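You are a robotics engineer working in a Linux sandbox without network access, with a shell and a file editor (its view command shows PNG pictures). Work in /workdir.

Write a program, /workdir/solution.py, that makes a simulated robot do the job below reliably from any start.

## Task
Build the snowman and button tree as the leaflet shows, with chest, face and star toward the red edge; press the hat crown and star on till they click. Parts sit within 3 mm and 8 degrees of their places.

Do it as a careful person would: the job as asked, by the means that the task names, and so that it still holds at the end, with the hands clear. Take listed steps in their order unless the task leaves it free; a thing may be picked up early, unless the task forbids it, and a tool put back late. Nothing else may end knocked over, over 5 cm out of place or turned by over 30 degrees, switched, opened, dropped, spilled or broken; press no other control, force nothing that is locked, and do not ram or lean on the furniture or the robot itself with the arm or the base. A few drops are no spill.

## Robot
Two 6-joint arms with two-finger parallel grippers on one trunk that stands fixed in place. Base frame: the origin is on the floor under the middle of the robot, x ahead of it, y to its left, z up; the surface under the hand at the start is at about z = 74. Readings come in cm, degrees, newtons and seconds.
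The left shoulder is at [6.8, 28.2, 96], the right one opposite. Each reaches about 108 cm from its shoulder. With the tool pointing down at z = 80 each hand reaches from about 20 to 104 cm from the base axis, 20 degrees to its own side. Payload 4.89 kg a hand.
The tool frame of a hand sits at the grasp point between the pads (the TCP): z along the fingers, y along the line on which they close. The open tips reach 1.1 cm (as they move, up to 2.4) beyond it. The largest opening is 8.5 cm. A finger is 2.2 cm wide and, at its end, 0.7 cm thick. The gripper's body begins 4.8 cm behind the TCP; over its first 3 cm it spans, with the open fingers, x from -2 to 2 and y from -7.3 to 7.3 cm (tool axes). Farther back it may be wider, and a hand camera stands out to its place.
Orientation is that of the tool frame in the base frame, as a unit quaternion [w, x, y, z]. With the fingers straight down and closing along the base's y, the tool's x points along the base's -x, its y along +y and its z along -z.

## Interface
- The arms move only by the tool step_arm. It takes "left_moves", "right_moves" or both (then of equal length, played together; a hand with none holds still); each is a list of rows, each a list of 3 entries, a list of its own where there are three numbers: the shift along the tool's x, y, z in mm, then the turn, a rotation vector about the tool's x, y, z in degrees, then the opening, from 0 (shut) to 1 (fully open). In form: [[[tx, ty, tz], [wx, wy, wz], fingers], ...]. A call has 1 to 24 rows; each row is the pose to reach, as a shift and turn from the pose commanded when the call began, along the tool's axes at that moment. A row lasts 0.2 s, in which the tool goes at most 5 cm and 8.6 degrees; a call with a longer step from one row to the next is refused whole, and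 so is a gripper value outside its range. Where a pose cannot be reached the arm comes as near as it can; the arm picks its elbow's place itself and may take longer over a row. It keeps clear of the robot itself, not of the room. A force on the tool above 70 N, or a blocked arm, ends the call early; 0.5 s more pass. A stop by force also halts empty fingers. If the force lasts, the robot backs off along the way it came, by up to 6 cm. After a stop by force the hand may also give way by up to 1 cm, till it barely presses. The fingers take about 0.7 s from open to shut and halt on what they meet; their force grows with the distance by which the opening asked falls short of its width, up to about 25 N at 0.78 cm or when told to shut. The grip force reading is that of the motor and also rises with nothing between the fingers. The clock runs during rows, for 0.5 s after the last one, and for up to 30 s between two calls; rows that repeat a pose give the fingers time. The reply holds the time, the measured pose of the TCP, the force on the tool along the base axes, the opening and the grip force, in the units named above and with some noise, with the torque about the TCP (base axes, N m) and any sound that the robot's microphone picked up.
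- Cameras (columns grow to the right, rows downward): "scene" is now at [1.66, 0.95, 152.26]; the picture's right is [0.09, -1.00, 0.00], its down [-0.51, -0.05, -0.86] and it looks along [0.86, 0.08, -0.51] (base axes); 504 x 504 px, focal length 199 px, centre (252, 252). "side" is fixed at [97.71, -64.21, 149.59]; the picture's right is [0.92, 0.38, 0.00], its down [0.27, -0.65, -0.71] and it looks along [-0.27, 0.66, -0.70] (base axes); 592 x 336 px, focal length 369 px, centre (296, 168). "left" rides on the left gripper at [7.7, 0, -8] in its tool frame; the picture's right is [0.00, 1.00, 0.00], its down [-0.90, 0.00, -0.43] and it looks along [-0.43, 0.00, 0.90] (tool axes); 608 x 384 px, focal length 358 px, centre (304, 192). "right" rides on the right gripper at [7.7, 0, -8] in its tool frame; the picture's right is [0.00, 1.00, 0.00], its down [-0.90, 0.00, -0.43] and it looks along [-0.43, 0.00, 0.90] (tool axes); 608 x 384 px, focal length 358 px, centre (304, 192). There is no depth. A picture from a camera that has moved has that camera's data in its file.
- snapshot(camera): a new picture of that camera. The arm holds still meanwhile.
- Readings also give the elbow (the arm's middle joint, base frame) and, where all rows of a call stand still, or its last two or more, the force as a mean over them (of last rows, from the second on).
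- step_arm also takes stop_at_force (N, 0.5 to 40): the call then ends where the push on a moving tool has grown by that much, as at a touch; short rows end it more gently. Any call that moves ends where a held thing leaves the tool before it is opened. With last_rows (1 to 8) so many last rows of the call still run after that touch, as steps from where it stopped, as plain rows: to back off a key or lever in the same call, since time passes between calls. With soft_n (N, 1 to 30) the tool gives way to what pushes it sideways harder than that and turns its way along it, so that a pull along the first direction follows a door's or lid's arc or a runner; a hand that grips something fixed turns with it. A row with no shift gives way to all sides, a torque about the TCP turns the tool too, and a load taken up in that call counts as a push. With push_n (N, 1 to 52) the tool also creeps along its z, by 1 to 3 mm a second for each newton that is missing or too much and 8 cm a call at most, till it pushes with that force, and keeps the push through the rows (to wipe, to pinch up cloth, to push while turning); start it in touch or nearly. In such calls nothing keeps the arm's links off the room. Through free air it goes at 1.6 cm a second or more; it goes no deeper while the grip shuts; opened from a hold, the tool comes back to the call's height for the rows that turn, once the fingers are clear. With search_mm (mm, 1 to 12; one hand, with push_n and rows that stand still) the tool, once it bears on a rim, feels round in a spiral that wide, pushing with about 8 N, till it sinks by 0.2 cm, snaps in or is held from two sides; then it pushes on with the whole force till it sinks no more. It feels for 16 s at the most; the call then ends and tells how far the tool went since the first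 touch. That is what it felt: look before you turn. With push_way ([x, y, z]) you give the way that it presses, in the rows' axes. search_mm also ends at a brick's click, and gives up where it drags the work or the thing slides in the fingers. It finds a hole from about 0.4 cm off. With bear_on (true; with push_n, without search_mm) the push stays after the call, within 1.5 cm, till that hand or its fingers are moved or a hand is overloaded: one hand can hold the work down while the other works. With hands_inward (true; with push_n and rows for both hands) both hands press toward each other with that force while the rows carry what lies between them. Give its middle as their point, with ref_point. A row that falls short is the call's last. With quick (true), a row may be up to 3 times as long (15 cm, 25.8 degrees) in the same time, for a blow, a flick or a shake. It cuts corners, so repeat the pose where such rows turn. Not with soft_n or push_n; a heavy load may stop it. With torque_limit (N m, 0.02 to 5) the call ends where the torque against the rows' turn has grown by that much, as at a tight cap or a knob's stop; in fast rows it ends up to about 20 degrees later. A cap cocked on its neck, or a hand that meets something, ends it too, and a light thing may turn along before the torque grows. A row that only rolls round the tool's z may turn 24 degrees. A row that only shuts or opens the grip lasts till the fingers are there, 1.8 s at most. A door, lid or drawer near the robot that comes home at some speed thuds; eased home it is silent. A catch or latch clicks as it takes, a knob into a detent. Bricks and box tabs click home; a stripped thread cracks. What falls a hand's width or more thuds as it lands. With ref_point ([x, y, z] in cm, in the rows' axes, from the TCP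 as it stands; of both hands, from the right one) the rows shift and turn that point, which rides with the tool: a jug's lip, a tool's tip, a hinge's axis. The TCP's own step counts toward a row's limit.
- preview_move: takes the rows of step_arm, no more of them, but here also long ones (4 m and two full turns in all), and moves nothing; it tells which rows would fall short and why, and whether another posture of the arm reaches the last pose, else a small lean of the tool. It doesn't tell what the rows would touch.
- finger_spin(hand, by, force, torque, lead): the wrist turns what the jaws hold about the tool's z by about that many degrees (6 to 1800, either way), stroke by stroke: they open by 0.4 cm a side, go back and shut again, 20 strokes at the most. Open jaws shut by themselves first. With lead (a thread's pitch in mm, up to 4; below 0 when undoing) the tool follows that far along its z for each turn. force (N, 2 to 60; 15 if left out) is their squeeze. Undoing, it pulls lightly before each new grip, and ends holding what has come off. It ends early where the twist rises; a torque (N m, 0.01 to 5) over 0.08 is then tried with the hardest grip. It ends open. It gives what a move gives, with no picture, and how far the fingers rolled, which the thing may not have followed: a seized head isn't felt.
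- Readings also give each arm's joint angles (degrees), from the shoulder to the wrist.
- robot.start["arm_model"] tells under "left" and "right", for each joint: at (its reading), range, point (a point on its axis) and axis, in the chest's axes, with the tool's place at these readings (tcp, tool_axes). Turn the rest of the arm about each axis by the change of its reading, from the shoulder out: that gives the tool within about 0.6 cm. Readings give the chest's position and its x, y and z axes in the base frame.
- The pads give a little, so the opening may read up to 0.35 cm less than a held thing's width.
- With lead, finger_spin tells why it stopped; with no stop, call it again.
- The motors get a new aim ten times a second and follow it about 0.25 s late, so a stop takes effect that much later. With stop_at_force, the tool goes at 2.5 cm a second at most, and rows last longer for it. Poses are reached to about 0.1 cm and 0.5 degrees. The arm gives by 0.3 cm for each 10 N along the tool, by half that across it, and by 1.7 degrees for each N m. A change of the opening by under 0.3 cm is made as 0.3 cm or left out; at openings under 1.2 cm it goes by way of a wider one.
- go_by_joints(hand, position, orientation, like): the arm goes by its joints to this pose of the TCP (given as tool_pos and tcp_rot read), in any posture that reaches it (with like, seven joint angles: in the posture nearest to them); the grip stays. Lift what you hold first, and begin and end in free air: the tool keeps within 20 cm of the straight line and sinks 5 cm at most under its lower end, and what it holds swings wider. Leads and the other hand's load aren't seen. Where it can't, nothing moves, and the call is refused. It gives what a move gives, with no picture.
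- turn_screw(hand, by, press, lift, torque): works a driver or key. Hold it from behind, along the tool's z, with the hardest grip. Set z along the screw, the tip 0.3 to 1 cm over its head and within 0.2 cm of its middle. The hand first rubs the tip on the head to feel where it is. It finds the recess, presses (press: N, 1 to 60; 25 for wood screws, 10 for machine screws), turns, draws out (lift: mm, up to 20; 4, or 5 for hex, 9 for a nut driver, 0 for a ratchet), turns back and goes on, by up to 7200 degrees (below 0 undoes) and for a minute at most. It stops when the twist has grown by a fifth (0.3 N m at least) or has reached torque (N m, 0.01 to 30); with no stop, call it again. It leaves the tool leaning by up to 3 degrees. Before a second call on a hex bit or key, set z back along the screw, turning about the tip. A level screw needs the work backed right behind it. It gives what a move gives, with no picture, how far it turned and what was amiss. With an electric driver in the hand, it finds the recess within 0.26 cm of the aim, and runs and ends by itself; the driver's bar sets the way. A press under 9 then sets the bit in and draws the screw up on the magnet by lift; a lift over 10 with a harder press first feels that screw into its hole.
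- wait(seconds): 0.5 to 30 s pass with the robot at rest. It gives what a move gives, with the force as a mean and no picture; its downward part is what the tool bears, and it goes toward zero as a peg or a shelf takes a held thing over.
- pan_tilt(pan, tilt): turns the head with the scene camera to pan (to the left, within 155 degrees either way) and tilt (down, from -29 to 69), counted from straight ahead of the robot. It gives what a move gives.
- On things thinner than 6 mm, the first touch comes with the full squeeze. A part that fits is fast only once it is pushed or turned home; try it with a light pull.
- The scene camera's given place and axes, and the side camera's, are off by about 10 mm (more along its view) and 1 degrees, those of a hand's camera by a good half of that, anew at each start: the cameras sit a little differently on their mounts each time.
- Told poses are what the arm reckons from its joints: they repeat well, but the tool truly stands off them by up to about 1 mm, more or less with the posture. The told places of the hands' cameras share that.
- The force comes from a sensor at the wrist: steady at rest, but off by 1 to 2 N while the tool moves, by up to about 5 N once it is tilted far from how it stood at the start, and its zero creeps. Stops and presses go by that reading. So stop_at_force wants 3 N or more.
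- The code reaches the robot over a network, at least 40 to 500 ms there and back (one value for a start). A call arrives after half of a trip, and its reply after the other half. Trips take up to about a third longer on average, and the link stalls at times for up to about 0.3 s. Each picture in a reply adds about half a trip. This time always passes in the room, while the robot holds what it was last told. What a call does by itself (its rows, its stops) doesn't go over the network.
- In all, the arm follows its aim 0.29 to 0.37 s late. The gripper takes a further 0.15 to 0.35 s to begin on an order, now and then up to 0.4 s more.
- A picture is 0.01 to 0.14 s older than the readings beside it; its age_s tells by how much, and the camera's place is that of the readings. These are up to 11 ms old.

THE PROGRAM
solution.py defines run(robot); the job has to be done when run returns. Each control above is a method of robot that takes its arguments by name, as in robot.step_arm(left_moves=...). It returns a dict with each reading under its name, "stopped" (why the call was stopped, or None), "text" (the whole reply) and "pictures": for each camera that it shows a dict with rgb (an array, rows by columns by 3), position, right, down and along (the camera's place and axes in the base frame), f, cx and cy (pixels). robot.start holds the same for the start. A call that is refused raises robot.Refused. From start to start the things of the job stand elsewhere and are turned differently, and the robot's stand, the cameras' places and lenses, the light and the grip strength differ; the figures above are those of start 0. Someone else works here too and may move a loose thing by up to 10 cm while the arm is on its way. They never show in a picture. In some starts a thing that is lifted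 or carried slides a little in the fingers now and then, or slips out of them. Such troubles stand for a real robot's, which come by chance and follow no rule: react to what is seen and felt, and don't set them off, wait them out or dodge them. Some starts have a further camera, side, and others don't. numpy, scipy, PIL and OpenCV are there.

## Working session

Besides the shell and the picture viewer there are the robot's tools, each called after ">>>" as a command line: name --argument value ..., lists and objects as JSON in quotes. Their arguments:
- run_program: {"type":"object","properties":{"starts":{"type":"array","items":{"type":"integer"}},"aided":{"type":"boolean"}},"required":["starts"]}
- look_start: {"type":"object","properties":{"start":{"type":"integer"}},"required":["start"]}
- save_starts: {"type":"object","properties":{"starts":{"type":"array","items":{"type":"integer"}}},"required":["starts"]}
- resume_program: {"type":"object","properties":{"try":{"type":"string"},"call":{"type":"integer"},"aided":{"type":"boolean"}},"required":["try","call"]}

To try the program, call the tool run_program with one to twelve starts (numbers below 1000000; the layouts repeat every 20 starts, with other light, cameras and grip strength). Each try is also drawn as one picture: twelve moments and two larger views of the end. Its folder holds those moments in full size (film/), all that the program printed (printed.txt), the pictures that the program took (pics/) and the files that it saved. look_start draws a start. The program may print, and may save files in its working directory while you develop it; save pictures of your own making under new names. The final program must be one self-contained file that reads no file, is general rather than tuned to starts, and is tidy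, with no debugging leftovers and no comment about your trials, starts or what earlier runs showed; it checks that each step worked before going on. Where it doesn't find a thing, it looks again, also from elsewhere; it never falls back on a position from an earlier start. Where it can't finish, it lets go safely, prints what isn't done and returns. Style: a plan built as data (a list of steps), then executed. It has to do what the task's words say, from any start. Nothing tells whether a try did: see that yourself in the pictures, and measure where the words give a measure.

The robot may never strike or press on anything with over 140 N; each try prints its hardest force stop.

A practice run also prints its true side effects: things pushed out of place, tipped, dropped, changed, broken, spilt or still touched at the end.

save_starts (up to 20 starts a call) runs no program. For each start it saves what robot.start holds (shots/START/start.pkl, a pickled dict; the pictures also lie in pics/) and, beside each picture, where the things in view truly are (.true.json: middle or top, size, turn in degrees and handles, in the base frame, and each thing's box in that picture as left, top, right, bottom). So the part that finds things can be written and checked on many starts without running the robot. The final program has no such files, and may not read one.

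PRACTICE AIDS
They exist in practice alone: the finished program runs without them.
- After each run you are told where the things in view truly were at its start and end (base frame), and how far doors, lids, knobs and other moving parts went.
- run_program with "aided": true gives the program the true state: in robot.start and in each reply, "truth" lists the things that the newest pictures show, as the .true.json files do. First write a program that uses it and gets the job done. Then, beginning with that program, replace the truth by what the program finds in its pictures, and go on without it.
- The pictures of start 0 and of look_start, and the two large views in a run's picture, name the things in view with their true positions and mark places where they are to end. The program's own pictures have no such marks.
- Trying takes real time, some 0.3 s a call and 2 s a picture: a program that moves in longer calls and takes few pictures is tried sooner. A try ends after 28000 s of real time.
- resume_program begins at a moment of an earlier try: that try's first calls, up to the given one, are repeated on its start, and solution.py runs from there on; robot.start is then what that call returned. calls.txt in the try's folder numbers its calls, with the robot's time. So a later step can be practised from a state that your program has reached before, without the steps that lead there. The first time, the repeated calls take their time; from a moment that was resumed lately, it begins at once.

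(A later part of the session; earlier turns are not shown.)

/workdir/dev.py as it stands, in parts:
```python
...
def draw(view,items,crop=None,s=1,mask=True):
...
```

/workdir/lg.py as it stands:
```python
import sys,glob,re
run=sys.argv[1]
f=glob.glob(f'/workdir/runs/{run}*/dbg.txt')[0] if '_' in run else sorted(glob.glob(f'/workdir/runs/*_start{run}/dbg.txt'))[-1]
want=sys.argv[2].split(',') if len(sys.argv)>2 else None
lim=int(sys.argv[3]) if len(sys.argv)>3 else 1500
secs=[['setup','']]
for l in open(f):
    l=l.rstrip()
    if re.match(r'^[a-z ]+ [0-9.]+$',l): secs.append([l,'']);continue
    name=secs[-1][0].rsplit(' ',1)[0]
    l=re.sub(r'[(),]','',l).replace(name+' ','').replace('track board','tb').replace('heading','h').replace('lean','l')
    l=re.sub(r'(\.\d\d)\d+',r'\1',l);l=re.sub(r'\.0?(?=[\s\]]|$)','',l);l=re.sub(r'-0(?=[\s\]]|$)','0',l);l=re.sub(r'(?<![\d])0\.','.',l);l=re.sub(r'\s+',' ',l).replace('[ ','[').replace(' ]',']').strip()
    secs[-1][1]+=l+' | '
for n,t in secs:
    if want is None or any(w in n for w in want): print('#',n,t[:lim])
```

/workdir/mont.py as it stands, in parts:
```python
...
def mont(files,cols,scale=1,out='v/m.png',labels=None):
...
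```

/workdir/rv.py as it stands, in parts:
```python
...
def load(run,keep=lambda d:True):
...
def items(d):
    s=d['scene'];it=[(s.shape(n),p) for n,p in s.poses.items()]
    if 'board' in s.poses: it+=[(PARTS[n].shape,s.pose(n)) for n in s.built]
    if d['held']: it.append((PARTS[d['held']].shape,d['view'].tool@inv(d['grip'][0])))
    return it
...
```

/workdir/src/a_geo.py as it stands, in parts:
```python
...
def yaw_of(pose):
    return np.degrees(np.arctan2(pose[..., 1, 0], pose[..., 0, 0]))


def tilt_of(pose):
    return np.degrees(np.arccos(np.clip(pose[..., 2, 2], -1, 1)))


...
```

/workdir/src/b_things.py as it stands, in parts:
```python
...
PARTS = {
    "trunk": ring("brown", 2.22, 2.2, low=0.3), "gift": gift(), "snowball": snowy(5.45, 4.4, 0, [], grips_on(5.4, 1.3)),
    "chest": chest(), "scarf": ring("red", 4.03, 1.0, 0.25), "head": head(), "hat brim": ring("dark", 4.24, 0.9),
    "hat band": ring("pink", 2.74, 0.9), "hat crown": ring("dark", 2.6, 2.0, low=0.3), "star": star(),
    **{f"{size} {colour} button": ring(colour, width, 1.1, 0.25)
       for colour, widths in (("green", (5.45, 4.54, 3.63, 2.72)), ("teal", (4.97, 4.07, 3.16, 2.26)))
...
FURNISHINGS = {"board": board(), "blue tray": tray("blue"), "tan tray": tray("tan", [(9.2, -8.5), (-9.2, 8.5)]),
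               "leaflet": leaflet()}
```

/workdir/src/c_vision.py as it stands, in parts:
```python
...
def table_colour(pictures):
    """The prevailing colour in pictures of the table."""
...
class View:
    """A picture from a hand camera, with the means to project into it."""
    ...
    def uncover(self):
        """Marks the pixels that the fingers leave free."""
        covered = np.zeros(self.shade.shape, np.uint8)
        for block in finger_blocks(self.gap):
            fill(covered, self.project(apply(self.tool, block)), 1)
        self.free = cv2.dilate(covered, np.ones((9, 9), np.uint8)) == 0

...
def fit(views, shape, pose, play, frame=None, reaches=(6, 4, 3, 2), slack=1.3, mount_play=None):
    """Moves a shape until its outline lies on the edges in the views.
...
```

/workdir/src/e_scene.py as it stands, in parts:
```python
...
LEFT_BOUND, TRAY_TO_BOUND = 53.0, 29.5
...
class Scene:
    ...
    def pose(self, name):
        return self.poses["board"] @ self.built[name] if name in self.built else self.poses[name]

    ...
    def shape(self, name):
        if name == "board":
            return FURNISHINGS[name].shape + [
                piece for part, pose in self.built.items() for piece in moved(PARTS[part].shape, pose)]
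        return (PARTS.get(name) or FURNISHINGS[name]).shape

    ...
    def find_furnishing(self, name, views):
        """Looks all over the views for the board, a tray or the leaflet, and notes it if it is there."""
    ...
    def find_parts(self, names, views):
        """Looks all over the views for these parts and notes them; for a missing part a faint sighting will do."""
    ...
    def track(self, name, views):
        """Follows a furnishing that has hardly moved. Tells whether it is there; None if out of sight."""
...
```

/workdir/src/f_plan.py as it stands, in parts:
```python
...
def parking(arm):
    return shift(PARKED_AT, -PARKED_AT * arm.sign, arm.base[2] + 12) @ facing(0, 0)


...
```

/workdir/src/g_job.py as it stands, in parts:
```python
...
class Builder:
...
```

>>> run_program --starts '[510,511,513,518,517,500,501,502,503,504,505,507]'

```text
start 510: the program ran to its end; ended at 785 s after 370 calls; force stops 0; side effects: none; picture: runs/023_start510/film.png
truly, at the start (base frame, cm): snow board middle [78.7, 2.2, 82.6], turned 0.0 degrees; large snowball middle [72.6, 31.0, 76.7], turned -98.0 degrees; snowman chest middle [84.1, 31.2, 76.3], turned -141.0 degrees; scarf ring middle [64.8, 40.7, 75.0], turned -98.0 degrees; snowman head middle [61.6, 24.0, 76.0], turned -98.0 degrees; hat brim middle [71.4, 22.6, 74.9], turned -98.0 degrees; hat band middle [83.6, 39.1, 74.9], turned -83.0 degrees; tree trunk middle [71.4, -14.1, 75.6], turned -78.0 degrees; widest green tree button middle [73.2, -22.4, 75.0], turned -78.0 degrees; widest teal tree button middle [62.4, -16.0, 75.0], turned -78.0 degrees; large green tree button middle [83.4, -18.4, 75.0], turned 16.0 degrees; large teal tree button middle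 [66.0, -32.6, 75.0], turned -78.0 degrees; medium green tree button middle [83.5, -26.4, 75.0], turned -85.0 degrees; medium teal tree button middle [74.9, -30.7, 75.0], turned -78.0 degrees; small green tree button middle [64.2, -24.3, 75.0], turned -78.0 degrees; small teal tree button middle [83.8, 19.1, 75.0], turned -98.0 degrees
truly, at the end (base frame, cm): snow board middle [78.9, 2.3, 82.6], turned 2.0 degrees; large snowball middle [73.3, 3.2, 78.2], turned -117.0 degrees; snowman chest middle [73.3, 3.3, 82.2], turned 2.0 degrees; scarf ring middle [73.2, 3.3, 84.6], turned -166.0 degrees; snowman head middle [73.2, 2.7, 86.6], turned 1.0 degrees; hat brim middle [73.2, 3.3, 88.5], turned -106.0 degrees; hat band middle [73.2, 3.3, 89.4], turned -132.0 degrees; tree trunk middle [84.4, 3.7, 77.1], turned -97.0 degrees; widest green tree button middle [84.4, 3.7, 78.7], turned -86.0 degrees; widest teal tree button middle [84.4, 3.7, 79.8], turned -117.0 degrees; large green tree button middle [84.5, 3.7, 80.9], turned 19.0 degrees; large teal tree button middle [84.4, 3.8, 82.0], turned -86.0 degrees; medium green tree button middle [84.4, 3.7, 83.1], turned -84.0 degrees; medium teal tree button middle [84.4, 3.7, 84.2], turned -86.0 degrees; small green tree button middle [84.4, 3.7, 85.3], turned -105.0 degrees; small teal tree button middle [84.4, 3.7, 86.4], turned -104.0 degrees
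The snowman and the tree are built. (t 778.5 call 369)

start 511: the program ran to its end; ended at 695 s after 356 calls; force stops 0; side effects: none; picture: runs/023_start511/film.png
truly, at the start (base frame, cm): snow board middle [72.9, 3.9, 82.6], turned -161.0 degrees; large snowball middle [69.2, 30.1, 76.7], turned -87.0 degrees; snowman chest middle [79.8, 30.5, 76.3], turned -87.0 degrees; scarf ring middle [59.6, 38.1, 75.0], turned -87.0 degrees; snowman head middle [59.9, 21.1, 76.0], turned -87.0 degrees; hat brim middle [69.7, 21.6, 74.9], turned -87.0 degrees; hat band middle [78.0, 39.1, 74.9], turned -87.0 degrees; tree trunk middle [69.5, -15.7, 75.6], turned -90.0 degrees; widest green tree button middle [69.5, -24.2, 75.0], turned -90.0 degrees; widest teal tree button middle [60.3, -15.7, 75.0], turned -90.0 degrees; large green tree button middle [92.5, -15.0, 74.5], turned 82.0 degrees; large teal tree button middle [60.3, -32.7, 75.0], turned -90.0 degrees; medium green tree button middle [81.0, -14.0, 75.0], turned 126.0 degrees; medium teal tree button middle [69.5, -32.7, 75.0], turned -90.0 degrees; small green tree button middle [60.3, -24.2, 75.0], turned -90.0 degrees; small teal tree button middle [80.1, 20.1, 75.0], turned 147.0 degrees
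truly, at the end (base frame, cm): snow board middle [73.1, 4.0, 82.6], turned -161.0 degrees; large snowball middle [78.7, 4.8, 78.2], turned -85.0 degrees; snowman chest middle [78.8, 4.7, 82.2], turned -161.0 degrees; scarf ring middle [78.8, 4.7, 84.6], turned -138.0 degrees; snowman head middle [78.6, 5.2, 86.6], turned -160.0 degrees; hat brim middle [78.8, 4.7, 88.5], turned -118.0 degrees; hat band middle [78.8, 4.7, 89.4], turned -138.0 degrees; tree trunk middle [68.2, 1.0, 77.1], turned -62.0 degrees; widest green tree button middle [68.2, 1.1, 78.7], turned -72.0 degrees; widest teal tree button middle [68.2, 1.0, 79.8], turned -89.0 degrees; large green tree button middle [68.2, 1.0, 80.9], turned 121.0 degrees; large teal tree button middle [68.2, 1.0, 82.0], turned -70.0 degrees; medium green tree button middle [68.2, 1.0, 83.1], turned 145.0 degrees; medium teal tree button middle [68.2, 1.0, 84.2], turned -60.0 degrees; small green tree button middle [68.2, 1.1, 85.3], turned -81.0 degrees; small teal tree button middle [68.2, 1.0, 86.4], turned 125.0 degrees
The snowman and the tree are built. (t 691.8 call 355)

start 513: the program ran to its end; ended at 687 s after 346 calls; force stops 0; side effects: none; picture: runs/023_start513/film.png
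truly, at the start (base frame, cm): snow board middle [68.4, 7.0, 82.6], turned 25.0 degrees; large snowball middle [69.5, 34.8, 76.7], turned -90.0 degrees; snowman chest middle [78.7, 34.7, 76.3], turned -90.0 degrees; scarf ring middle [60.4, 43.3, 75.0], turned -90.0 degrees; snowman head middle [59.6, 26.3, 76.0], turned -90.0 degrees; hat brim middle [69.5, 26.3, 74.9], turned -90.0 degrees; hat band middle [78.8, 43.2, 74.9], turned -90.0 degrees; tree trunk middle [67.7, -13.8, 75.6], turned -91.0 degrees; widest green tree button middle [67.5, -22.3, 75.0], turned -91.0 degrees; widest teal tree button middle [58.5, -13.6, 75.0], turned -91.0 degrees; large green tree button middle [86.3, -16.1, 74.5], turned -8.0 degrees; large teal tree button middle [58.2, -30.6, 75.0], turned -91.0 degrees; medium green tree button middle [86.2, -8.4, 74.5], turned -122.0 degrees; medium teal tree button middle [67.4, -30.8, 75.0], turned -91.0 degrees; small green tree button middle [58.3, -22.1, 75.0], turned -91.0 degrees; small teal tree button middle [78.0, 27.6, 75.0], turned -148.0 degrees
truly, at the end (base frame, cm): snow board middle [68.3, 7.2, 82.6], turned 25.0 degrees; large snowball middle [62.7, 5.9, 78.2], turned -92.0 degrees; snowman chest middle [62.8, 5.9, 82.2], turned 25.0 degrees; scarf ring middle [62.8, 5.9, 84.6], turned -106.0 degrees; snowman head middle [63.0, 5.3, 86.6], turned 25.0 degrees; hat brim middle [62.8, 5.9, 88.5], turned -112.0 degrees; hat band middle [62.7, 5.9, 89.4], turned -75.0 degrees; tree trunk middle [72.9, 10.5, 77.1], turned -57.0 degrees; widest green tree button middle [72.8, 10.6, 78.7], turned -97.0 degrees; widest teal tree button middle [72.8, 10.6, 79.8], turned -117.0 degrees; large green tree button middle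 [72.8, 10.7, 80.9], turned 28.0 degrees; large teal tree button middle [72.8, 10.6, 82.0], turned -86.0 degrees; medium green tree button middle [72.8, 10.6, 83.1], turned -107.0 degrees; medium teal tree button middle [72.8, 10.6, 84.2], turned -76.0 degrees; small green tree button middle [72.8, 10.6, 85.3], turned -118.0 degrees; small teal tree button middle [72.8, 10.6, 86.4], turned -161.0 degrees
The snowman and the tree are built. (t 683.1 call 345)

start 518: the program ran to its end; ended at 797 s after 366 calls; force stops 0; side effects: none; picture: runs/023_start518/film.png
truly, at the start (base frame, cm): snow board middle [64.8, -0.8, 82.6], turned -141.0 degrees; large snowball middle [64.6, 26.1, 76.7], turned -95.0 degrees; snowman chest middle [73.8, 25.4, 76.3], turned -95.0 degrees; scarf ring middle [56.1, 35.3, 75.0], turned -95.0 degrees; snowman head middle [54.1, 18.5, 76.0], turned -95.0 degrees; hat brim middle [63.9, 17.7, 74.9], turned -95.0 degrees; hat band middle [74.5, 33.8, 74.9], turned -95.0 degrees; tree trunk middle [63.7, -21.4, 75.6], turned -91.0 degrees; widest green tree button middle [63.6, -29.9, 75.0], turned -91.0 degrees; widest teal tree button middle [54.5, -21.3, 75.0], turned -91.0 degrees; large green tree button middle [82.4, -15.0, 74.5], turned -148.0 degrees; large teal tree button middle [54.3, -38.3, 75.0], turned -91.0 degrees; medium green tree button middle [75.9, -32.4, 75.0], turned -149.0 degrees; medium teal tree button middle [63.5, -38.4, 75.0], turned -91.0 degrees; small green tree button middle [54.4, -29.8, 75.0], turned -91.0 degrees; small teal tree button middle [73.1, 16.9, 75.0], turned -95.0 degrees
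truly, at the end (base frame, cm): snow board middle [64.9, -0.8, 82.6], turned -141.0 degrees; large snowball middle [70.1, 1.8, 78.2], turned -107.0 degrees; snowman chest middle [69.9, 1.8, 82.2], turned -141.0 degrees; scarf ring middle [70.0, 1.8, 84.6], turned -136.0 degrees; snowman head middle [69.6, 2.4, 86.6], turned -141.0 degrees; hat brim middle [70.0, 1.8, 88.5], turned -116.0 degrees; hat band middle [70.0, 1.8, 89.4], turned -136.0 degrees; tree trunk middle [61.3, -5.2, 77.1], turned -61.0 degrees; widest green tree button middle [61.3, -5.2, 78.7], turned -71.0 degrees; widest teal tree button middle [61.3, -5.2, 79.8], turned -71.0 degrees; large green tree button middle [61.3, -5.2, 80.9], turned -110.0 degrees; large teal tree button middle [61.3, -5.2, 82.0], turned -72.0 degrees; medium green tree button middle [61.3, -5.2, 83.1], turned -100.0 degrees; medium teal tree button middle [61.3, -5.2, 84.2], turned -52.0 degrees; small green tree button middle [61.2, -5.2, 85.3], turned -71.0 degrees; small teal tree button middle [61.3, -5.2, 86.4], turned -66.0 degrees
gift: the gift is no longer under the fingers; trying again (t 157.0 call 66)
The snowman and the tree are built. (t 793.8 call 365)

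start 517: the program ran to its end; ended at 698 s after 348 calls; force stops 0; side effects: none; picture: runs/023_start517/film.png
truly, at the start (base frame, cm): snow board middle [67.6, 2.4, 82.6], turned 1.0 degrees; large snowball middle [64.6, 30.6, 76.7], turned -93.0 degrees; snowman chest middle [75.1, 27.4, 76.3], turned -1.0 degrees; scarf ring middle [55.8, 39.6, 75.0], turned -93.0 degrees; snowman head middle [54.3, 22.6, 76.0], turned -93.0 degrees; hat brim middle [64.2, 22.1, 74.9], turned -93.0 degrees; hat band middle [76.5, 35.8, 74.9], turned 74.0 degrees; tree trunk middle [61.8, -16.9, 75.6], turned -84.0 degrees; widest green tree button middle [62.6, -25.4, 75.0], turned -84.0 degrees; widest teal tree button middle [52.7, -17.8, 75.0], turned -84.0 degrees; large green tree button middle [73.0, -18.0, 75.0], turned -44.0 degrees; large teal tree button middle [54.3, -34.7, 75.0], turned -84.0 degrees; medium green tree button middle [88.7, -11.7, 74.5], turned 125.0 degrees; medium teal tree button middle [63.5, -33.8, 75.0], turned -84.0 degrees; small green tree button middle [53.5, -26.3, 75.0], turned -84.0 degrees; small teal tree button middle [73.3, 21.7, 75.0], turned -93.0 degrees
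truly, at the end (base frame, cm): snow board middle [67.5, 2.5, 82.6], turned 2.0 degrees; large snowball middle [61.8, 3.4, 78.2], turned -78.0 degrees; snowman chest middle [61.8, 3.3, 82.2], turned 2.0 degrees; scarf ring middle [61.8, 3.4, 84.6], turned -140.0 degrees; snowman head middle [61.8, 2.8, 86.6], turned 2.0 degrees; hat brim middle [61.8, 3.4, 88.5], turned -109.0 degrees; hat band middle [61.8, 3.4, 89.4], turned 25.0 degrees; tree trunk middle [73.0, 3.8, 77.1], turned -93.0 degrees; widest green tree button middle [72.9, 3.9, 78.7], turned -91.0 degrees; widest teal tree button middle [72.9, 3.9, 79.8], turned -112.0 degrees; large green tree button middle [73.0, 3.9, 80.9], turned -32.0 degrees; large teal tree button middle [73.0, 3.9, 82.0], turned -73.0 degrees; medium green tree button middle [72.9, 3.9, 83.1], turned 156.0 degrees; medium teal tree button middle [72.9, 3.9, 84.2], turned -91.0 degrees; small green tree button middle [72.9, 3.9, 85.3], turned -102.0 degrees; small teal tree button middle [73.0, 3.9, 86.4], turned -113.0 degrees
The snowman and the tree are built. (t 692.2 call 347)

start 500: the program ran to its end; ended at 839 s after 364 calls; force stops 0; side effects: none; picture: runs/023_start500/film.png
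truly, at the start (base frame, cm): snow board middle [82.3, -0.4, 82.6], turned -176.0 degrees; large snowball middle [74.5, 29.8, 76.7], turned -90.0 degrees; snowman chest middle [83.7, 29.8, 76.3], turned -90.0 degrees; scarf ring middle [65.3, 38.3, 75.0], turned -90.0 degrees; snowman head middle [64.6, 21.3, 76.0], turned -90.0 degrees; hat brim middle [74.5, 21.3, 74.9], turned -90.0 degrees; hat band middle [85.3, 37.7, 74.9], turned -47.0 degrees; tree trunk middle [74.5, -15.7, 75.6], turned -90.0 degrees; widest green tree button middle [74.5, -24.2, 75.0], turned -90.0 degrees; widest teal tree button middle [65.3, -15.7, 75.0], turned -90.0 degrees; large green tree button middle [84.2, -28.1, 75.0], turned -119.0 degrees; large teal tree button middle [65.3, -32.7, 75.0], turned -90.0 degrees; medium green tree button middle [90.9, -18.1, 74.5], turned -116.0 degrees; medium teal tree button middle [74.5, -32.7, 75.0], turned -90.0 degrees; small green tree button middle [65.3, -24.2, 75.0], turned -90.0 degrees; small teal tree button middle [85.9, 18.5, 75.0], turned 20.0 degrees
truly, at the end (base frame, cm): snow board middle [82.9, 0.3, 82.6], turned 179.0 degrees; large snowball middle [88.6, -1.1, 78.2], turned -94.0 degrees; snowman chest middle [88.5, -1.1, 82.2], turned 179.0 degrees; scarf ring middle [88.5, -1.1, 84.6], turned -159.0 degrees; snowman head middle [88.5, -0.4, 86.6], turned 178.0 degrees; hat brim middle [88.5, -1.1, 88.5], turned -83.0 degrees; hat band middle [88.5, -1.1, 89.4], turned -79.0 degrees; tree trunk middle [77.4, -0.8, 77.1], turned -92.0 degrees; widest green tree button middle [77.3, -0.7, 78.7], turned -61.0 degrees; widest teal tree button middle [77.4, -0.8, 79.8], turned -72.0 degrees; large green tree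 button middle [77.4, -0.8, 80.9], turned -97.0 degrees; large teal tree button middle [77.3, -0.8, 82.0], turned -50.0 degrees; medium green tree button middle [77.3, -0.7, 83.1], turned -95.0 degrees; medium teal tree button middle [77.3, -0.8, 84.2], turned -53.0 degrees; small green tree button middle [77.3, -0.8, 85.3], turned -61.0 degrees; small teal tree button middle [77.3, -0.9, 86.4], turned 8.0 degrees
The snowman and the tree are built. (t 832.7 call 363)

start 501: the program did not end by itself; ended at 3392 s after 480 calls; force stops 0; side effects: none; picture: runs/023_start501/film.png
truly, at the start (base frame, cm): snow board middle [58.7, -1.5, 82.6], turned -84.0 degrees; large snowball middle [54.3, 24.9, 76.7], turned -88.0 degrees; snowman chest middle [63.5, 25.2, 76.3], turned -88.0 degrees; scarf ring middle [44.8, 33.1, 75.0], turned -88.0 degrees; snowman head middle [44.8, 16.1, 76.0], turned -88.0 degrees; hat brim middle [54.6, 16.4, 74.9], turned -88.0 degrees; hat band middle [63.2, 33.7, 74.9], turned -88.0 degrees; tree trunk middle [54.5, -20.7, 75.6], turned -90.0 degrees; widest green tree button middle [54.5, -29.2, 75.0], turned -90.0 degrees; widest teal tree button middle [45.3, -20.7, 75.0], turned -90.0 degrees; large green tree button middle [71.4, -18.2, 74.5], turned 125.0 degrees; large teal tree button middle [45.3, -37.7, 75.0], turned -90.0 degrees; medium green tree button middle [83.7, -24.7, 74.5], turned 6.0 degrees; medium teal tree button middle [54.5, -37.7, 75.0], turned -90.0 degrees; small green tree button middle [45.3, -29.2, 75.0], turned -90.0 degrees; small teal tree button middle [63.8, 16.7, 75.0], turned -88.0 degrees
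truly, at the end (base frame, cm): snow board middle [58.7, -1.5, 82.6], turned -84.0 degrees; large snowball middle [54.3, 24.9, 76.7], turned -88.0 degrees; snowman chest middle [63.5, 25.2, 76.3], turned -88.0 degrees; scarf ring middle [44.8, 33.1, 75.0], turned -88.0 degrees; snowman head middle [44.8, 16.1, 76.0], turned -88.0 degrees; hat brim middle [54.6, 16.4, 74.9], turned -88.0 degrees; hat band middle [63.2, 33.7, 74.9], turned -88.0 degrees; tree trunk middle [63.3, -32.1, 75.6], turned -119.0 degrees; widest green tree button middle [54.5, -29.2, 75.0], turned -90.0 degrees; widest teal tree button middle [45.3, -20.7, 75.0], turned -90.0 degrees; large green tree button middle [71.4, -18.2, 74.5], turned 125.0 degrees; large teal tree button middle [45.3, -37.7, 75.0], turned -90.0 degrees; medium green tree button middle [83.7, -24.7, 74.5], turned 6.0 degrees; medium teal tree button middle [54.5, -37.7, 75.0], turned -90.0 degrees; small green tree button middle [45.3, -29.2, 75.0], turned -90.0 degrees; small teal tree button middle [63.8, 16.7, 75.0], turned -88.0 degrees
trunk: the fingers shut to 0.0 cm instead of on the trunk; trying again (t 138.6 call 49)
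trunk: the trunk could not be taken; trying again (t 629.8 call 111)
trunk: the trunk could not be taken; trying again (t 1166.6 call 182)
trunk: the trunk could not be taken; trying again (t 1699.5 call 253)
trunk: the trunk could not be taken; trying again (t 2242.2 call 326)
trunk: the trunk could not be taken; trying again (t 2777.4 call 397)
trunk: the trunk could not be taken; trying again (t 3318.3 call 470)

start 502: the program ran to its end; ended at 659 s after 339 calls; force stops 0; side effects: none; picture: runs/023_start502/film.png
truly, at the start (base frame, cm): snow board middle [75.8, -3.5, 82.6], turned -97.0 degrees; large snowball middle [69.9, 23.7, 76.7], turned -91.0 degrees; snowman chest middle [79.1, 23.5, 76.3], turned -91.0 degrees; scarf ring middle [60.9, 32.3, 75.0], turned -91.0 degrees; snowman head middle [60.0, 15.3, 76.0], turned -91.0 degrees; hat brim middle [69.8, 15.2, 74.9], turned -91.0 degrees; hat band middle [79.3, 32.0, 74.9], turned -91.0 degrees; tree trunk middle [68.8, -21.7, 75.6], turned -88.0 degrees; widest green tree button middle [69.0, -30.2, 75.0], turned -88.0 degrees; widest teal tree button middle [59.6, -22.0, 75.0], turned -88.0 degrees; large green tree button middle [86.6, -39.5, 74.5], turned -97.0 degrees; large teal tree button middle [60.1, -39.0, 75.0], turned -88.0 degrees; medium green tree button middle [89.7, -14.3, 74.5], turned -40.0 degrees; medium teal tree button middle [69.3, -38.7, 75.0], turned -88.0 degrees; small green tree button middle [59.9, -30.5, 75.0], turned -88.0 degrees; small teal tree button middle [82.7, 15.8, 75.0], turned 121.0 degrees
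truly, at the end (base frame, cm): snow board middle [75.9, -3.6, 82.6], turned -97.0 degrees; large snowball middle [77.7, 1.8, 78.2], turned -105.0 degrees; snowman chest middle [77.9, 1.8, 82.2], turned -97.0 degrees; scarf ring middle [77.8, 1.8, 84.6], turned -148.0 degrees; snowman head middle [77.1, 1.9, 86.6], turned -97.0 degrees; hat brim middle [77.8, 1.8, 88.5], turned -119.0 degrees; hat band middle [77.8, 1.8, 89.4], turned -118.0 degrees; tree trunk middle [76.4, -9.3, 77.1], turned -96.0 degrees; widest green tree button middle [76.4, -9.3, 78.7], turned -75.0 degrees; widest teal tree button middle [76.3, -9.3, 79.8], turned -96.0 degrees; large green tree button middle [76.4, -9.3, 80.9], turned -63.0 degrees; large teal tree button middle [76.3, -9.3, 82.0], turned -76.0 degrees; medium green tree button middle [76.4, -9.3, 83.1], turned -18.0 degrees; medium teal tree button middle [76.4, -9.3, 84.2], turned -74.0 degrees; small green tree button middle [76.4, -9.4, 85.3], turned -96.0 degrees; small teal tree button middle [76.3, -9.3, 86.4], turned 103.0 degrees
The snowman and the tree are built. (t 654.9 call 338)

start 503: the program ran to its end; ended at 900 s after 371 calls; force stops 0; side effects: none; picture: runs/023_start503/film.png
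truly, at the start (base frame, cm): snow board middle [73.9, 2.5, 82.6], turned 133.0 degrees; large snowball middle [74.2, 31.0, 76.7], turned -90.0 degrees; snowman chest middle [83.4, 31.0, 76.3], turned -90.0 degrees; scarf ring middle [65.0, 39.5, 75.0], turned -90.0 degrees; snowman head middle [64.3, 22.5, 76.0], turned -90.0 degrees; hat brim middle [74.1, 22.5, 74.9], turned -90.0 degrees; hat band middle [83.4, 39.5, 74.9], turned -90.0 degrees; tree trunk middle [73.2, -18.8, 75.6], turned -98.0 degrees; widest green tree button middle [72.0, -27.2, 75.0], turned -98.0 degrees; widest teal tree button middle [64.0, -17.6, 75.0], turned -98.0 degrees; large green tree button middle [102.7, -22.3, 74.5], turned -46.0 degrees; large teal tree button middle [61.8, -34.4, 75.0], turned -98.0 degrees; medium green tree button middle [94.7, -9.1, 74.5], turned 176.0 degrees; medium teal tree button middle [70.9, -35.7, 75.0], turned -98.0 degrees; small green tree button middle [62.9, -26.0, 75.0], turned -98.0 degrees; small teal tree button middle [88.8, 14.8, 74.5], turned 113.0 degrees
truly, at the end (base frame, cm): snow board middle [74.0, 2.2, 82.6], turned 135.0 degrees; large snowball middle [77.0, -2.7, 78.2], turned -79.0 degrees; snowman chest middle [77.0, -2.7, 82.2], turned 135.0 degrees; scarf ring middle [77.1, -2.6, 84.6], turned -156.0 degrees; snowman head middle [77.5, -2.2, 86.6], turned 134.0 degrees; hat brim middle [77.1, -2.7, 88.5], turned -117.0 degrees; hat band middle [77.1, -2.7, 89.4], turned -145.0 degrees; tree trunk middle [69.3, 5.3, 77.1], turned -70.0 degrees; widest green tree button middle [69.2, 5.3, 78.7], turned -64.0 degrees; widest teal tree button middle [69.2, 5.3, 79.8], turned -74.0 degrees; large green tree button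 middle [69.2, 5.3, 80.9], turned -61.0 degrees; large teal tree button middle [69.2, 5.3, 82.0], turned -54.0 degrees; medium green tree button middle [69.2, 5.3, 83.1], turned -141.0 degrees; medium teal tree button middle [69.3, 5.3, 84.2], turned -78.0 degrees; small green tree button middle [69.1, 5.3, 85.3], turned -79.0 degrees; small teal tree button middle [69.2, 5.2, 86.4], turned 78.0 degrees
medium green button: the fingers shut to 0.0 cm instead of on the medium green button; trying again (t 633.2 call 265)
The snowman and the tree are built. (t 893.9 call 370)

start 504: the program ran to its end; ended at 721 s after 347 calls; force stops 0; side effects: none; picture: runs/023_start504/film.png
truly, at the start (base frame, cm): snow board middle [59.4, -4.8, 82.6], turned -169.0 degrees; large snowball middle [54.7, 23.5, 76.7], turned -86.0 degrees; snowman chest middle [63.9, 24.1, 76.3], turned -86.0 degrees; scarf ring middle [45.0, 31.3, 75.0], turned -86.0 degrees; snowman head middle [45.5, 14.3, 76.0], turned -86.0 degrees; hat brim middle [55.4, 15.0, 74.9], turned -86.0 degrees; hat band middle [63.1, 31.3, 74.9], turned 24.0 degrees; tree trunk middle [53.9, -21.8, 75.6], turned -98.0 degrees; widest green tree button middle [52.6, -30.2, 75.0], turned -98.0 degrees; widest teal tree button middle [44.8, -20.5, 75.0], turned -98.0 degrees; large green tree button middle [63.5, -31.8, 75.0], turned -11.0 degrees; large teal tree button middle [42.3, -37.3, 75.0], turned -98.0 degrees; medium green tree button middle [82.4, -20.5, 74.5], turned 69.0 degrees; medium teal tree button middle [51.4, -38.6, 75.0], turned -98.0 degrees; small green tree button middle [43.5, -28.9, 75.0], turned -98.0 degrees; small teal tree button middle [65.7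, 14.2, 75.0], turned -49.0 degrees
truly, at the end (base frame, cm): snow board middle [59.4, -4.9, 82.6], turned -168.0 degrees; large snowball middle [65.2, -4.9, 78.2], turned -126.0 degrees; snowman chest middle [65.1, -5.0, 82.2], turned -168.0 degrees; scarf ring middle [65.2, -5.0, 84.6], turned -135.0 degrees; snowman head middle [65.1, -4.4, 86.6], turned -168.0 degrees; hat brim middle [65.2, -5.0, 88.5], turned -115.0 degrees; hat band middle [65.1, -4.9, 89.4], turned -7.0 degrees; tree trunk middle [54.2, -7.1, 77.1], turned -68.0 degrees; widest green tree button middle [54.2, -7.1, 78.7], turned -97.0 degrees; widest teal tree button middle [54.2, -7.3, 79.8], turned -87.0 degrees; large green tree button middle [54.2, -7.2, 80.9], turned 28.0 degrees; large teal tree button middle [54.1, -7.2, 82.0], turned -56.0 degrees; medium green tree button middle [54.1, -7.2, 83.1], turned 49.0 degrees; medium teal tree button middle [54.2, -7.2, 84.2], turned -94.0 degrees; small green tree button middle [54.1, -7.2, 85.3], turned -62.0 degrees; small teal tree button middle [54.2, -7.2, 86.4], turned -97.0 degrees
The snowman and the tree are built. (t 717.9 call 346)

start 505: the program ran to its end; ended at 638 s after 331 calls; force stops 0; side effects: none; picture: runs/023_start505/film.png
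truly, at the start (base frame, cm): snow board middle [62.4, 3.4, 82.6], turned -51.0 degrees; large snowball middle [64.3, 32.0, 76.7], turned -93.0 degrees; snowman chest middle [74.4, 31.1, 76.3], turned -56.0 degrees; scarf ring middle [55.5, 40.9, 75.0], turned -93.0 degrees; snowman head middle [54.0, 24.0, 76.0], turned -93.0 degrees; hat brim middle [63.9, 23.5, 74.9], turned -93.0 degrees; hat band middle [73.9, 40.0, 74.9], turned -93.0 degrees; tree trunk middle [64.5, -15.7, 75.6], turned -90.0 degrees; widest green tree button middle [64.5, -24.2, 75.0], turned -90.0 degrees; widest teal tree button middle [55.3, -15.7, 75.0], turned -90.0 degrees; large green tree button middle [74.6, -23.1, 75.0], turned 173.0 degrees; large teal tree button middle [55.3, -32.7, 75.0], turned -90.0 degrees; medium green tree button middle [85.3, -22.1, 74.5], turned 144.0 degrees; medium teal tree button middle [64.5, -32.7, 75.0], turned -90.0 degrees; small green tree button middle [55.3, -24.2, 75.0], turned -90.0 degrees; small teal tree button middle [73.1, 23.1, 75.0], turned -93.0 degrees
truly, at the end (base frame, cm): snow board middle [62.2, 3.3, 82.6], turned -52.0 degrees; large snowball middle [59.7, 8.4, 78.2], turned -83.0 degrees; snowman chest middle [59.7, 8.3, 82.2], turned -52.0 degrees; scarf ring middle [59.7, 8.4, 84.6], turned -104.0 degrees; snowman head middle [59.1, 8.0, 86.6], turned -52.0 degrees; hat brim middle [59.6, 8.4, 88.5], turned -105.0 degrees; hat band middle [59.7, 8.4, 89.4], turned -106.0 degrees; tree trunk middle [66.6, -0.4, 77.1], turned -73.0 degrees; widest green tree button middle [66.6, -0.3, 78.7], turned -71.0 degrees; widest teal tree button middle [66.5, -0.4, 79.8], turned -91.0 degrees; large green tree button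 middle [66.5, -0.4, 80.9], turned -179.0 degrees; large teal tree button middle [66.5, -0.4, 82.0], turned -81.0 degrees; medium green tree button middle [66.5, -0.4, 83.1], turned -178.0 degrees; medium teal tree button middle [66.6, -0.3, 84.2], turned -83.0 degrees; small green tree button middle [66.5, -0.4, 85.3], turned -91.0 degrees; small teal tree button middle [66.5, -0.4, 86.4], turned -115.0 degrees
The snowman and the tree are built. (t 634.0 call 330)

start 507: the program ran to its end; ended at 744 s after 353 calls; force stops 0; side effects: none; picture: runs/023_start507/film.png
truly, at the start (base frame, cm): snow board middle [66.6, 2.1, 82.6], turned -91.0 degrees; large snowball middle [59.4, 30.3, 76.7], turned -96.0 degrees; snowman chest middle [68.5, 29.3, 76.3], turned -96.0 degrees; scarf ring middle [51.1, 39.8, 75.0], turned -96.0 degrees; snowman head middle [48.7, 22.9, 76.0], turned -96.0 degrees; hat brim middle [58.4, 21.9, 74.9], turned -96.0 degrees; hat band middle [71.2, 37.0, 74.9], turned 172.0 degrees; tree trunk middle [59.5, -15.7, 75.6], turned -90.0 degrees; widest green tree button middle [59.5, -24.2, 75.0], turned -90.0 degrees; widest teal tree button middle [50.3, -15.7, 75.0], turned -90.0 degrees; large green tree button middle [84.8, -13.7, 74.5], turned -34.0 degrees; large teal tree button middle [50.3, -32.7, 75.0], turned -90.0 degrees; medium green tree button middle [68.1, -26.7, 75.0], turned 92.0 degrees; medium teal tree button middle [59.5, -32.7, 75.0], turned -90.0 degrees; small green tree button middle [50.3, -24.2, 75.0], turned -90.0 degrees; small teal tree button middle [68.3, 19.1, 75.0], turned 25.0 degrees
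truly, at the end (base frame, cm): snow board middle [66.7, 2.1, 82.6], turned -91.0 degrees; large snowball middle [67.9, 7.7, 78.2], turned -118.0 degrees; snowman chest middle [68.0, 7.6, 82.2], turned -91.0 degrees; scarf ring middle [68.0, 7.7, 84.6], turned -147.0 degrees; snowman head middle [67.3, 7.6, 86.6], turned -91.0 degrees; hat brim middle [67.9, 7.6, 88.5], turned -87.0 degrees; hat band middle [68.0, 7.7, 89.4], turned 131.0 degrees; tree trunk middle [67.9, -3.5, 77.1], turned -71.0 degrees; widest green tree button middle [67.8, -3.5, 78.7], turned -81.0 degrees; widest teal tree button middle [67.7, -3.5, 79.8], turned -102.0 degrees; large green tree button middle [67.9, -3.5, 80.9], turned -6.0 degrees; large teal tree button middle [67.7, -3.5, 82.0], turned -80.0 degrees; medium green tree button middle [67.7, -3.5, 83.1], turned 111.0 degrees; medium teal tree button middle [67.7, -3.5, 84.2], turned -82.0 degrees; small green tree button middle [67.7, -3.5, 85.3], turned -111.0 degrees; small teal tree button middle [67.8, -3.6, 86.4], turned 15.0 degrees
large teal button: the large teal button is no longer under the fingers; trying again (t 497.8 call 240)
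The snowman and the tree are built. (t 739.7 call 352)
```

```bash
cd /workdir; python st.py 023; ls runs/023_start501; tail -5 runs/023_start501/printed.txt; tail -3 runs/023_start501/calls.txt; ls runs/023_start501/pics | wc -l; python lg.py 023_start501 trunk 2500
```

```text
start500 gif:catch0.8/1.3 hatcro:catch0.8/1.3 hatcro:ver0.75z0.82 hatcro:ver0.48z0.21 hatcro:ver0.56z0.08 widtea:sight0.73
start501 tru:pre0.31 <trunk: the fingers shut to 0.0 cm instead of on the trunk> <trunk: the trunk could not be taken> <trunk: the trunk could not be taken> <trunk: the trunk could not be taken> <trunk: the trunk could not be taken> <trunk: the trunk could not be taken> <trunk: the trunk could not be taken>
start502 medtea:sight0.71
start503 <medium green button: the fingers shut to 0.0 cm instead of on the medi> medtea:tip0.38(0.0,-0.02)
start504 che:side-0.6,-2.4 hea:hand0.71/0.83 x0.22/0.22 t6.03 medtea:ver0.9z0.58 sta:sight0.73 sta:hand0.58/0.57 x-0.06/-0.06 t0.0 sta:ver0.81z0.47
start505 sno:tip1.0(-0.09,-0.04) hatban:tip1.0(-0.09,-0.02) hatcro:catch0.7/1.3 widtea:hand0.64/0.65 x0.14/0.14 t-0.0 widtea:side3.2,-0.1
start507 gif:catch0.9/1.3 lartea:pre0.14 <large teal button: the large teal button is no longer under the finger> smatea:ver0.92z0.58
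start510 che:tip0.0(0.0,0.0) sta:catch0.8/1.4
start511 tru:catch11.8/12.4 hatcro:sight0.71 widtea:hand0.66/0.66 x-0.08/-0.08 t-0.0 medgre:catch5.2/5.8 medtea:tip0.44(0.03,-0.01) sta:tip0.0(0.0,0.0)
start513 hea:catch5.5/6.1 hatbri:hand1.0/1.0 x0.27/0.27 t-0.0 hatcro:sight0.74 sta:hand0.5/0.52 x0.13/0.13 t-0.0 sta:catch1.0/1.4 sta:catch0.5/1.4
start517 widtea:side0.9,3.6 smatea:side3.4,-1.1 sta:ver0.87z0.43
start518 gif:pre0.15 <gift: the gift is no longer under the fingers>
calls.txt
dbg.txt
film
film.png
pics
printed.txt
solution.py
trunk: the trunk could not be taken; trying again (t 1166.6 call 182)
trunk: the trunk could not be taken; trying again (t 1699.5 call 253)
trunk: the trunk could not be taken; trying again (t 2242.2 call 326)
trunk: the trunk could not be taken; trying again (t 2777.4 call 397)
trunk: the trunk could not be taken; trying again (t 3318.3 call 470)
478 3389.7 s step_arm
479 3391.0 s step_arm
480 3392.2 s step_arm
218
# trunk 66.0 sight .92 [54.57 -20.64 74.47] 0 0 [.07 .06 0] | take right cost .1 h -120 l 33 2.22 3.82 | pregrip .31 54 [-.18 -.14 0] | trunk: the fingers shut to 0 cm instead of on the trunk; trying again | sight .92 [53.35 -23.45 74.47] 0 0 [-1.21 -2.81 0] | sight .92 [53.38 -23.43 74.47] 0 0 [.03 .02 0] | take right cost .1 h -80 l 33 2.22 3.82 | pregrip 1 54 [-.02 -.03 0] | gap 2.2 [1.7 -2 1.5] | put down [63.3 -32.2 74.5] 0 0 0 | sight .92 [63.39 -32.17 74.47] 0 0 [.05 .04 0] | take right cost 0 h -40 l 33 2.22 3.82 | pregrip 1 54 [.02 -.02 0] | gap 2.2 [.8 -1.3 .5] | put down [63.3 -32.2 74.5] 0 0 0 | sight .9 [63.34 -32.14 74.47] 0 0 [0 .07 0] | take right cost .1 h 0 l 33 2.22 3.82 | pregrip .98 54 [.07 .02 0] | gap 2.2 [-.1 -1.5 .5] | put down [63.3 -32.2 74.5] 0 0 0 | sight .9 [63.32 -32.14 74.47] 0 0 [-.02 .07 0] | take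 right cost .1 h 30 l 33 2.22 3.82 | pregrip .95 54 [.01 .01 0] | gap 2.2 [-1.4 -.4 -.2] | put down [63.3 -32.2 74.5] 0 0 0 | sight .92 [63.33 -32.16 74.47] 0 0 [-.01 .05 0] | take right cost .1 h 60 l 33 2.22 3.82 | pregrip .96 54 [.01 0 0] | gap 2.16 [-1.2 -.7 .8] | put down [63.3 -32.2 74.5] 0 0 0 | sight .92 [63.33 -32.2 74.47] 0 0 [-.02 .01 0] | take right cost 0 h -240 l 33 2.22 3.82 | pregrip .9 54 [-.04 .05 0] | gap 2.2 [-1.5 -.4 1.7] | put down [63.3 -32.2 74.5] 0 0 0 | trunk: the could not be taken; trying again | sight .92 [63.36 -32.17 74.47] 0 0 [.02 .05 0] | take right cost .1 h -210 l 33 2.22 3.82 | pregrip .94 54 [-.07 .02 0] | gap 2.16 [-.6 -.8 2.7] | put down [63.3 -32.2 74.5] 0 0 0 | sight .92 [63.33 -32.14 74.47] 0 0 [-.01 .07 0] | take right cost .9 h 90 l 22 2.22 3.82 | pregrip .97 56 [0 .06 .01] | gap 2.2 [-1.1 -.5 .8] | put down [63.3 -32.2 74.5] 0 0 0 | sight .9 [63.29 -32.21 74.47] 0 0 [-.05 .01 0] | take right cost .1 h -150 l 33 2.22 3.82 | pregrip .97 54 [-.06 -.02 0] | gap 2.2 [.7 -1.5 2.7] | put down [63.3 -32.2 74.5] 0 0 0 | sight .9 [63.31 -32.22 74.47] 0 0 [-.03 -.01 0] | take right cost 1.7 h -170 l 52 2.22 3.82 | pregrip .92 58 [-.05 0 0] | gap 2.16 [1.1 -1.8 3.5] | put down [63.3 -32.2 74.5] 0 0 0 | sight .9 [63.29 -32.2 74.47] 0 0 [-.05 .02 0] | take right cost 2 h -60 l 52 2.22 3.82 | pregrip .98 58 [-.03 .03 0] | gap 2.16 [2.2 -2.6 1.9] | put down [63.3 -32.2 74.5] 0 0 0 | sight .88 [63.32 -32.13 74.47] 0 0 [-.03 .08 0] | take right cost 1.6 h -20 l 52 2.22 3.82 | pregrip .97 58 [.04 -.03 0] | gap 2.2 [.7 -2.1 .7] | put down [63.3 -32.2 74.5] 0 0 0 | sight .92 [63.38 -32.21 74.47] 0 0 [.04 0 0] | take ri
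```

```bash
cd /workdir && ls runs/023_start501/pics | head -8; cat runs/023_start501/pics/$(ls runs/023_start501/pics | grep json | sed -n 6p); python lg.py 023_start501 setup; ls -l --time-style=full-iso runs/023_start501/pics | awk '{print $7,$9}' | sed -n '2p;40p;80p;120p;218p'; ls -ld --time-style=full-iso runs/023*/ | awk '{print $7,$9}'
```

```text
000_left.json
000_left.png
000_right.json
000_right.png
000_scene.json
000_scene.png
000_side.json
000_side.png
{"position": [74.53, -23.93, 113.8], "right": [-0.0001, 1.0, -0.0027], "down": [0.9471, 0.001, 0.3207], "along": [0.3208, -0.0026, -0.9471], "f": 358.4, "cx": 304.0, "cy": 192.0, "age_s": 0.033}# setup board [.19 .49 2091 .31 .82 2074 .07 .37 1586] | blue tray [.78 .94 422 .27 .68 396 .18 .47 543] | tan tray [.46 .95 379 .21 .71 349 .15 .61 315] | leaflet [.07 .55 258 .05 .67 148 .05 .57 249] | mount left [.05 -.07 .25 -.31 .46 -.66] .99 2385 [58.71 -1.51 73.97] -83.8 | mount right [-.13 .84 -.56 -.16 .26 .58] .99 2535 [58.73 -1.42 73.97] -83.8 | tb .99 2015 [.04 -.01 .03] | track blue tray .97 423 [.24 .36 .76] | track tan tray .93 376 [.75 .11 -.51] | track leaflet .4 251 [.09 .44 -.13] | 
00:00:00.000000000 000_left.json
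00:00:00.000000000 046_right.json
00:00:00.000000000 152_right.json
00:00:00.000000000 265_right.json
00:00:00.000000000 527_right.json
15:36:53.542973451 runs/023_start500/
23:03:47.417769270 runs/023_start501/
15:33:51.262981637 runs/023_start502/
15:38:25.246969333 runs/023_start503/
15:34:23.446980192 runs/023_start504/
15:33:32.962982459 runs/023_start505/
15:35:56.282976023 runs/023_start507/
15:37:17.170972390 runs/023_start510/
15:35:08.434978171 runs/023_start511/
15:35:36.698976902 runs/023_start513/
15:35:50.230976294 runs/023_start517/
15:36:01.018975810 runs/023_start518/
```

```bash
cd /workdir && cat > rp.py <<'E'
# rebuild the set-up of a run from its pics folder
from rv import *
import json
def pics(run):
    out=[]
    for f in sorted(glob.glob(f'/workdir/runs/{run}/pics/*.json')):
        if '/000_' in f: continue
        p=json.load(open(f));p={k:np.array(v) if isinstance(v,list) else v for k,v in p.items()};p['rgb']=cv2.imread(f[:-4]+'png')[...,::-1].copy();out.append((f.split('_')[-1][:-5],p,f))
        if len(out)>=60: break
    return out
def setup(run):
    P=pics(run);b=Builder(fr);arms={a.side:a for a in b.arms};s=b.scene
    for side,a in arms.items(): a.table_colour=table_colour([p['rgb'] for q,p,f in P[:10] if q==side])
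    V=[View(p,arms[q]) for q,p,f in P[:18]]
    for n in FURNISHINGS: s.find_furnishing(n,V[:10])
    s.left_bound=max(s.poses["blue tray"][1,3]+TRAY_TO_BOUND,LEFT_BOUND)
    for a in arms.values():
        F=fit([v for v in V if v.arm is a],s.shape('board'),s.poses['board'],[2,2,.1,0,0,5],reaches=(16,12,8,6,4,3,2,2),mount_play=[.7,.7,1.2,.7,.7,.7])
    for v in V: v.uncover()
    s.table=F.pose[2,3];s.poses['board']=F.pose
    for n,p in s.poses.items(): p[2,3]=s.table;s.track(n,V[:10])
    s.find_parts(list(PARTS),V[:10])
    for a in b.arms: a.aim=parking(a)
    return b,V,P
if __name__=='__main__':
    b,V,P=setup(sys.argv[1]);s=b.scene
    for n,p in s.poses.items(): print(n,p[:3,3].round(1),yaw_of(p).round(),tilt_of(p).round())
    it=[(s.shape(n),p) for n,p in s.poses.items()]
    mont([draw(V[k],it) for k in (0,1,5,6,10,14)],2,1,'v/a.png',list('abcdef'))
E
timeout 300 python rp.py 023_start501
```

```text
board [58.7 -1.5 74. ] -84.0 0.0
blue tray [54.3 25.  74. ] 2.0 0.0
tan tray [ 54.5 -29.2  74. ] -0.0 0.0
leaflet [65.1 13.6 74. ] -37.0 0.0
hat brim [54.6 16.4 74.5] 0.0 0.0
widest green button [ 54.5 -29.3  74.5] 0.0 0.0
snowball [54.4 25.  74.5] 0.0 0.0
chest [63.6 25.2 74.5] -88.0 0.0
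trunk [ 54.5 -20.7  74.5] 0.0 0.0
gift [54.1 33.4 74.5] 2.0 0.0
hat band [63.3 33.9 74.5] 0.0 0.0
small teal button [63.8 16.8 74.5] 0.0 0.0
star [ 64.2 -22.6  75.5] -37.0 95.0
widest teal button [ 45.2 -20.7  74.5] 0.0 0.0
large green button [ 71.5 -18.2  74. ] 0.0 0.0
medium green button [ 83.7 -24.6  74. ] 0.0 0.0
scarf [44.9 33.1 74.5] 0.0 0.0
small green button [ 45.3 -29.3  74.5] 0.0 0.0
hat crown [45.2 24.7 74.5] 0.0 0.0
head [45.4 16.1 74.5] -88.0 0.0
medium teal button [ 54.5 -37.7  74.5] 0.0 0.0
large teal button [ 45.3 -37.7  74.5] 0.0 0.0
```

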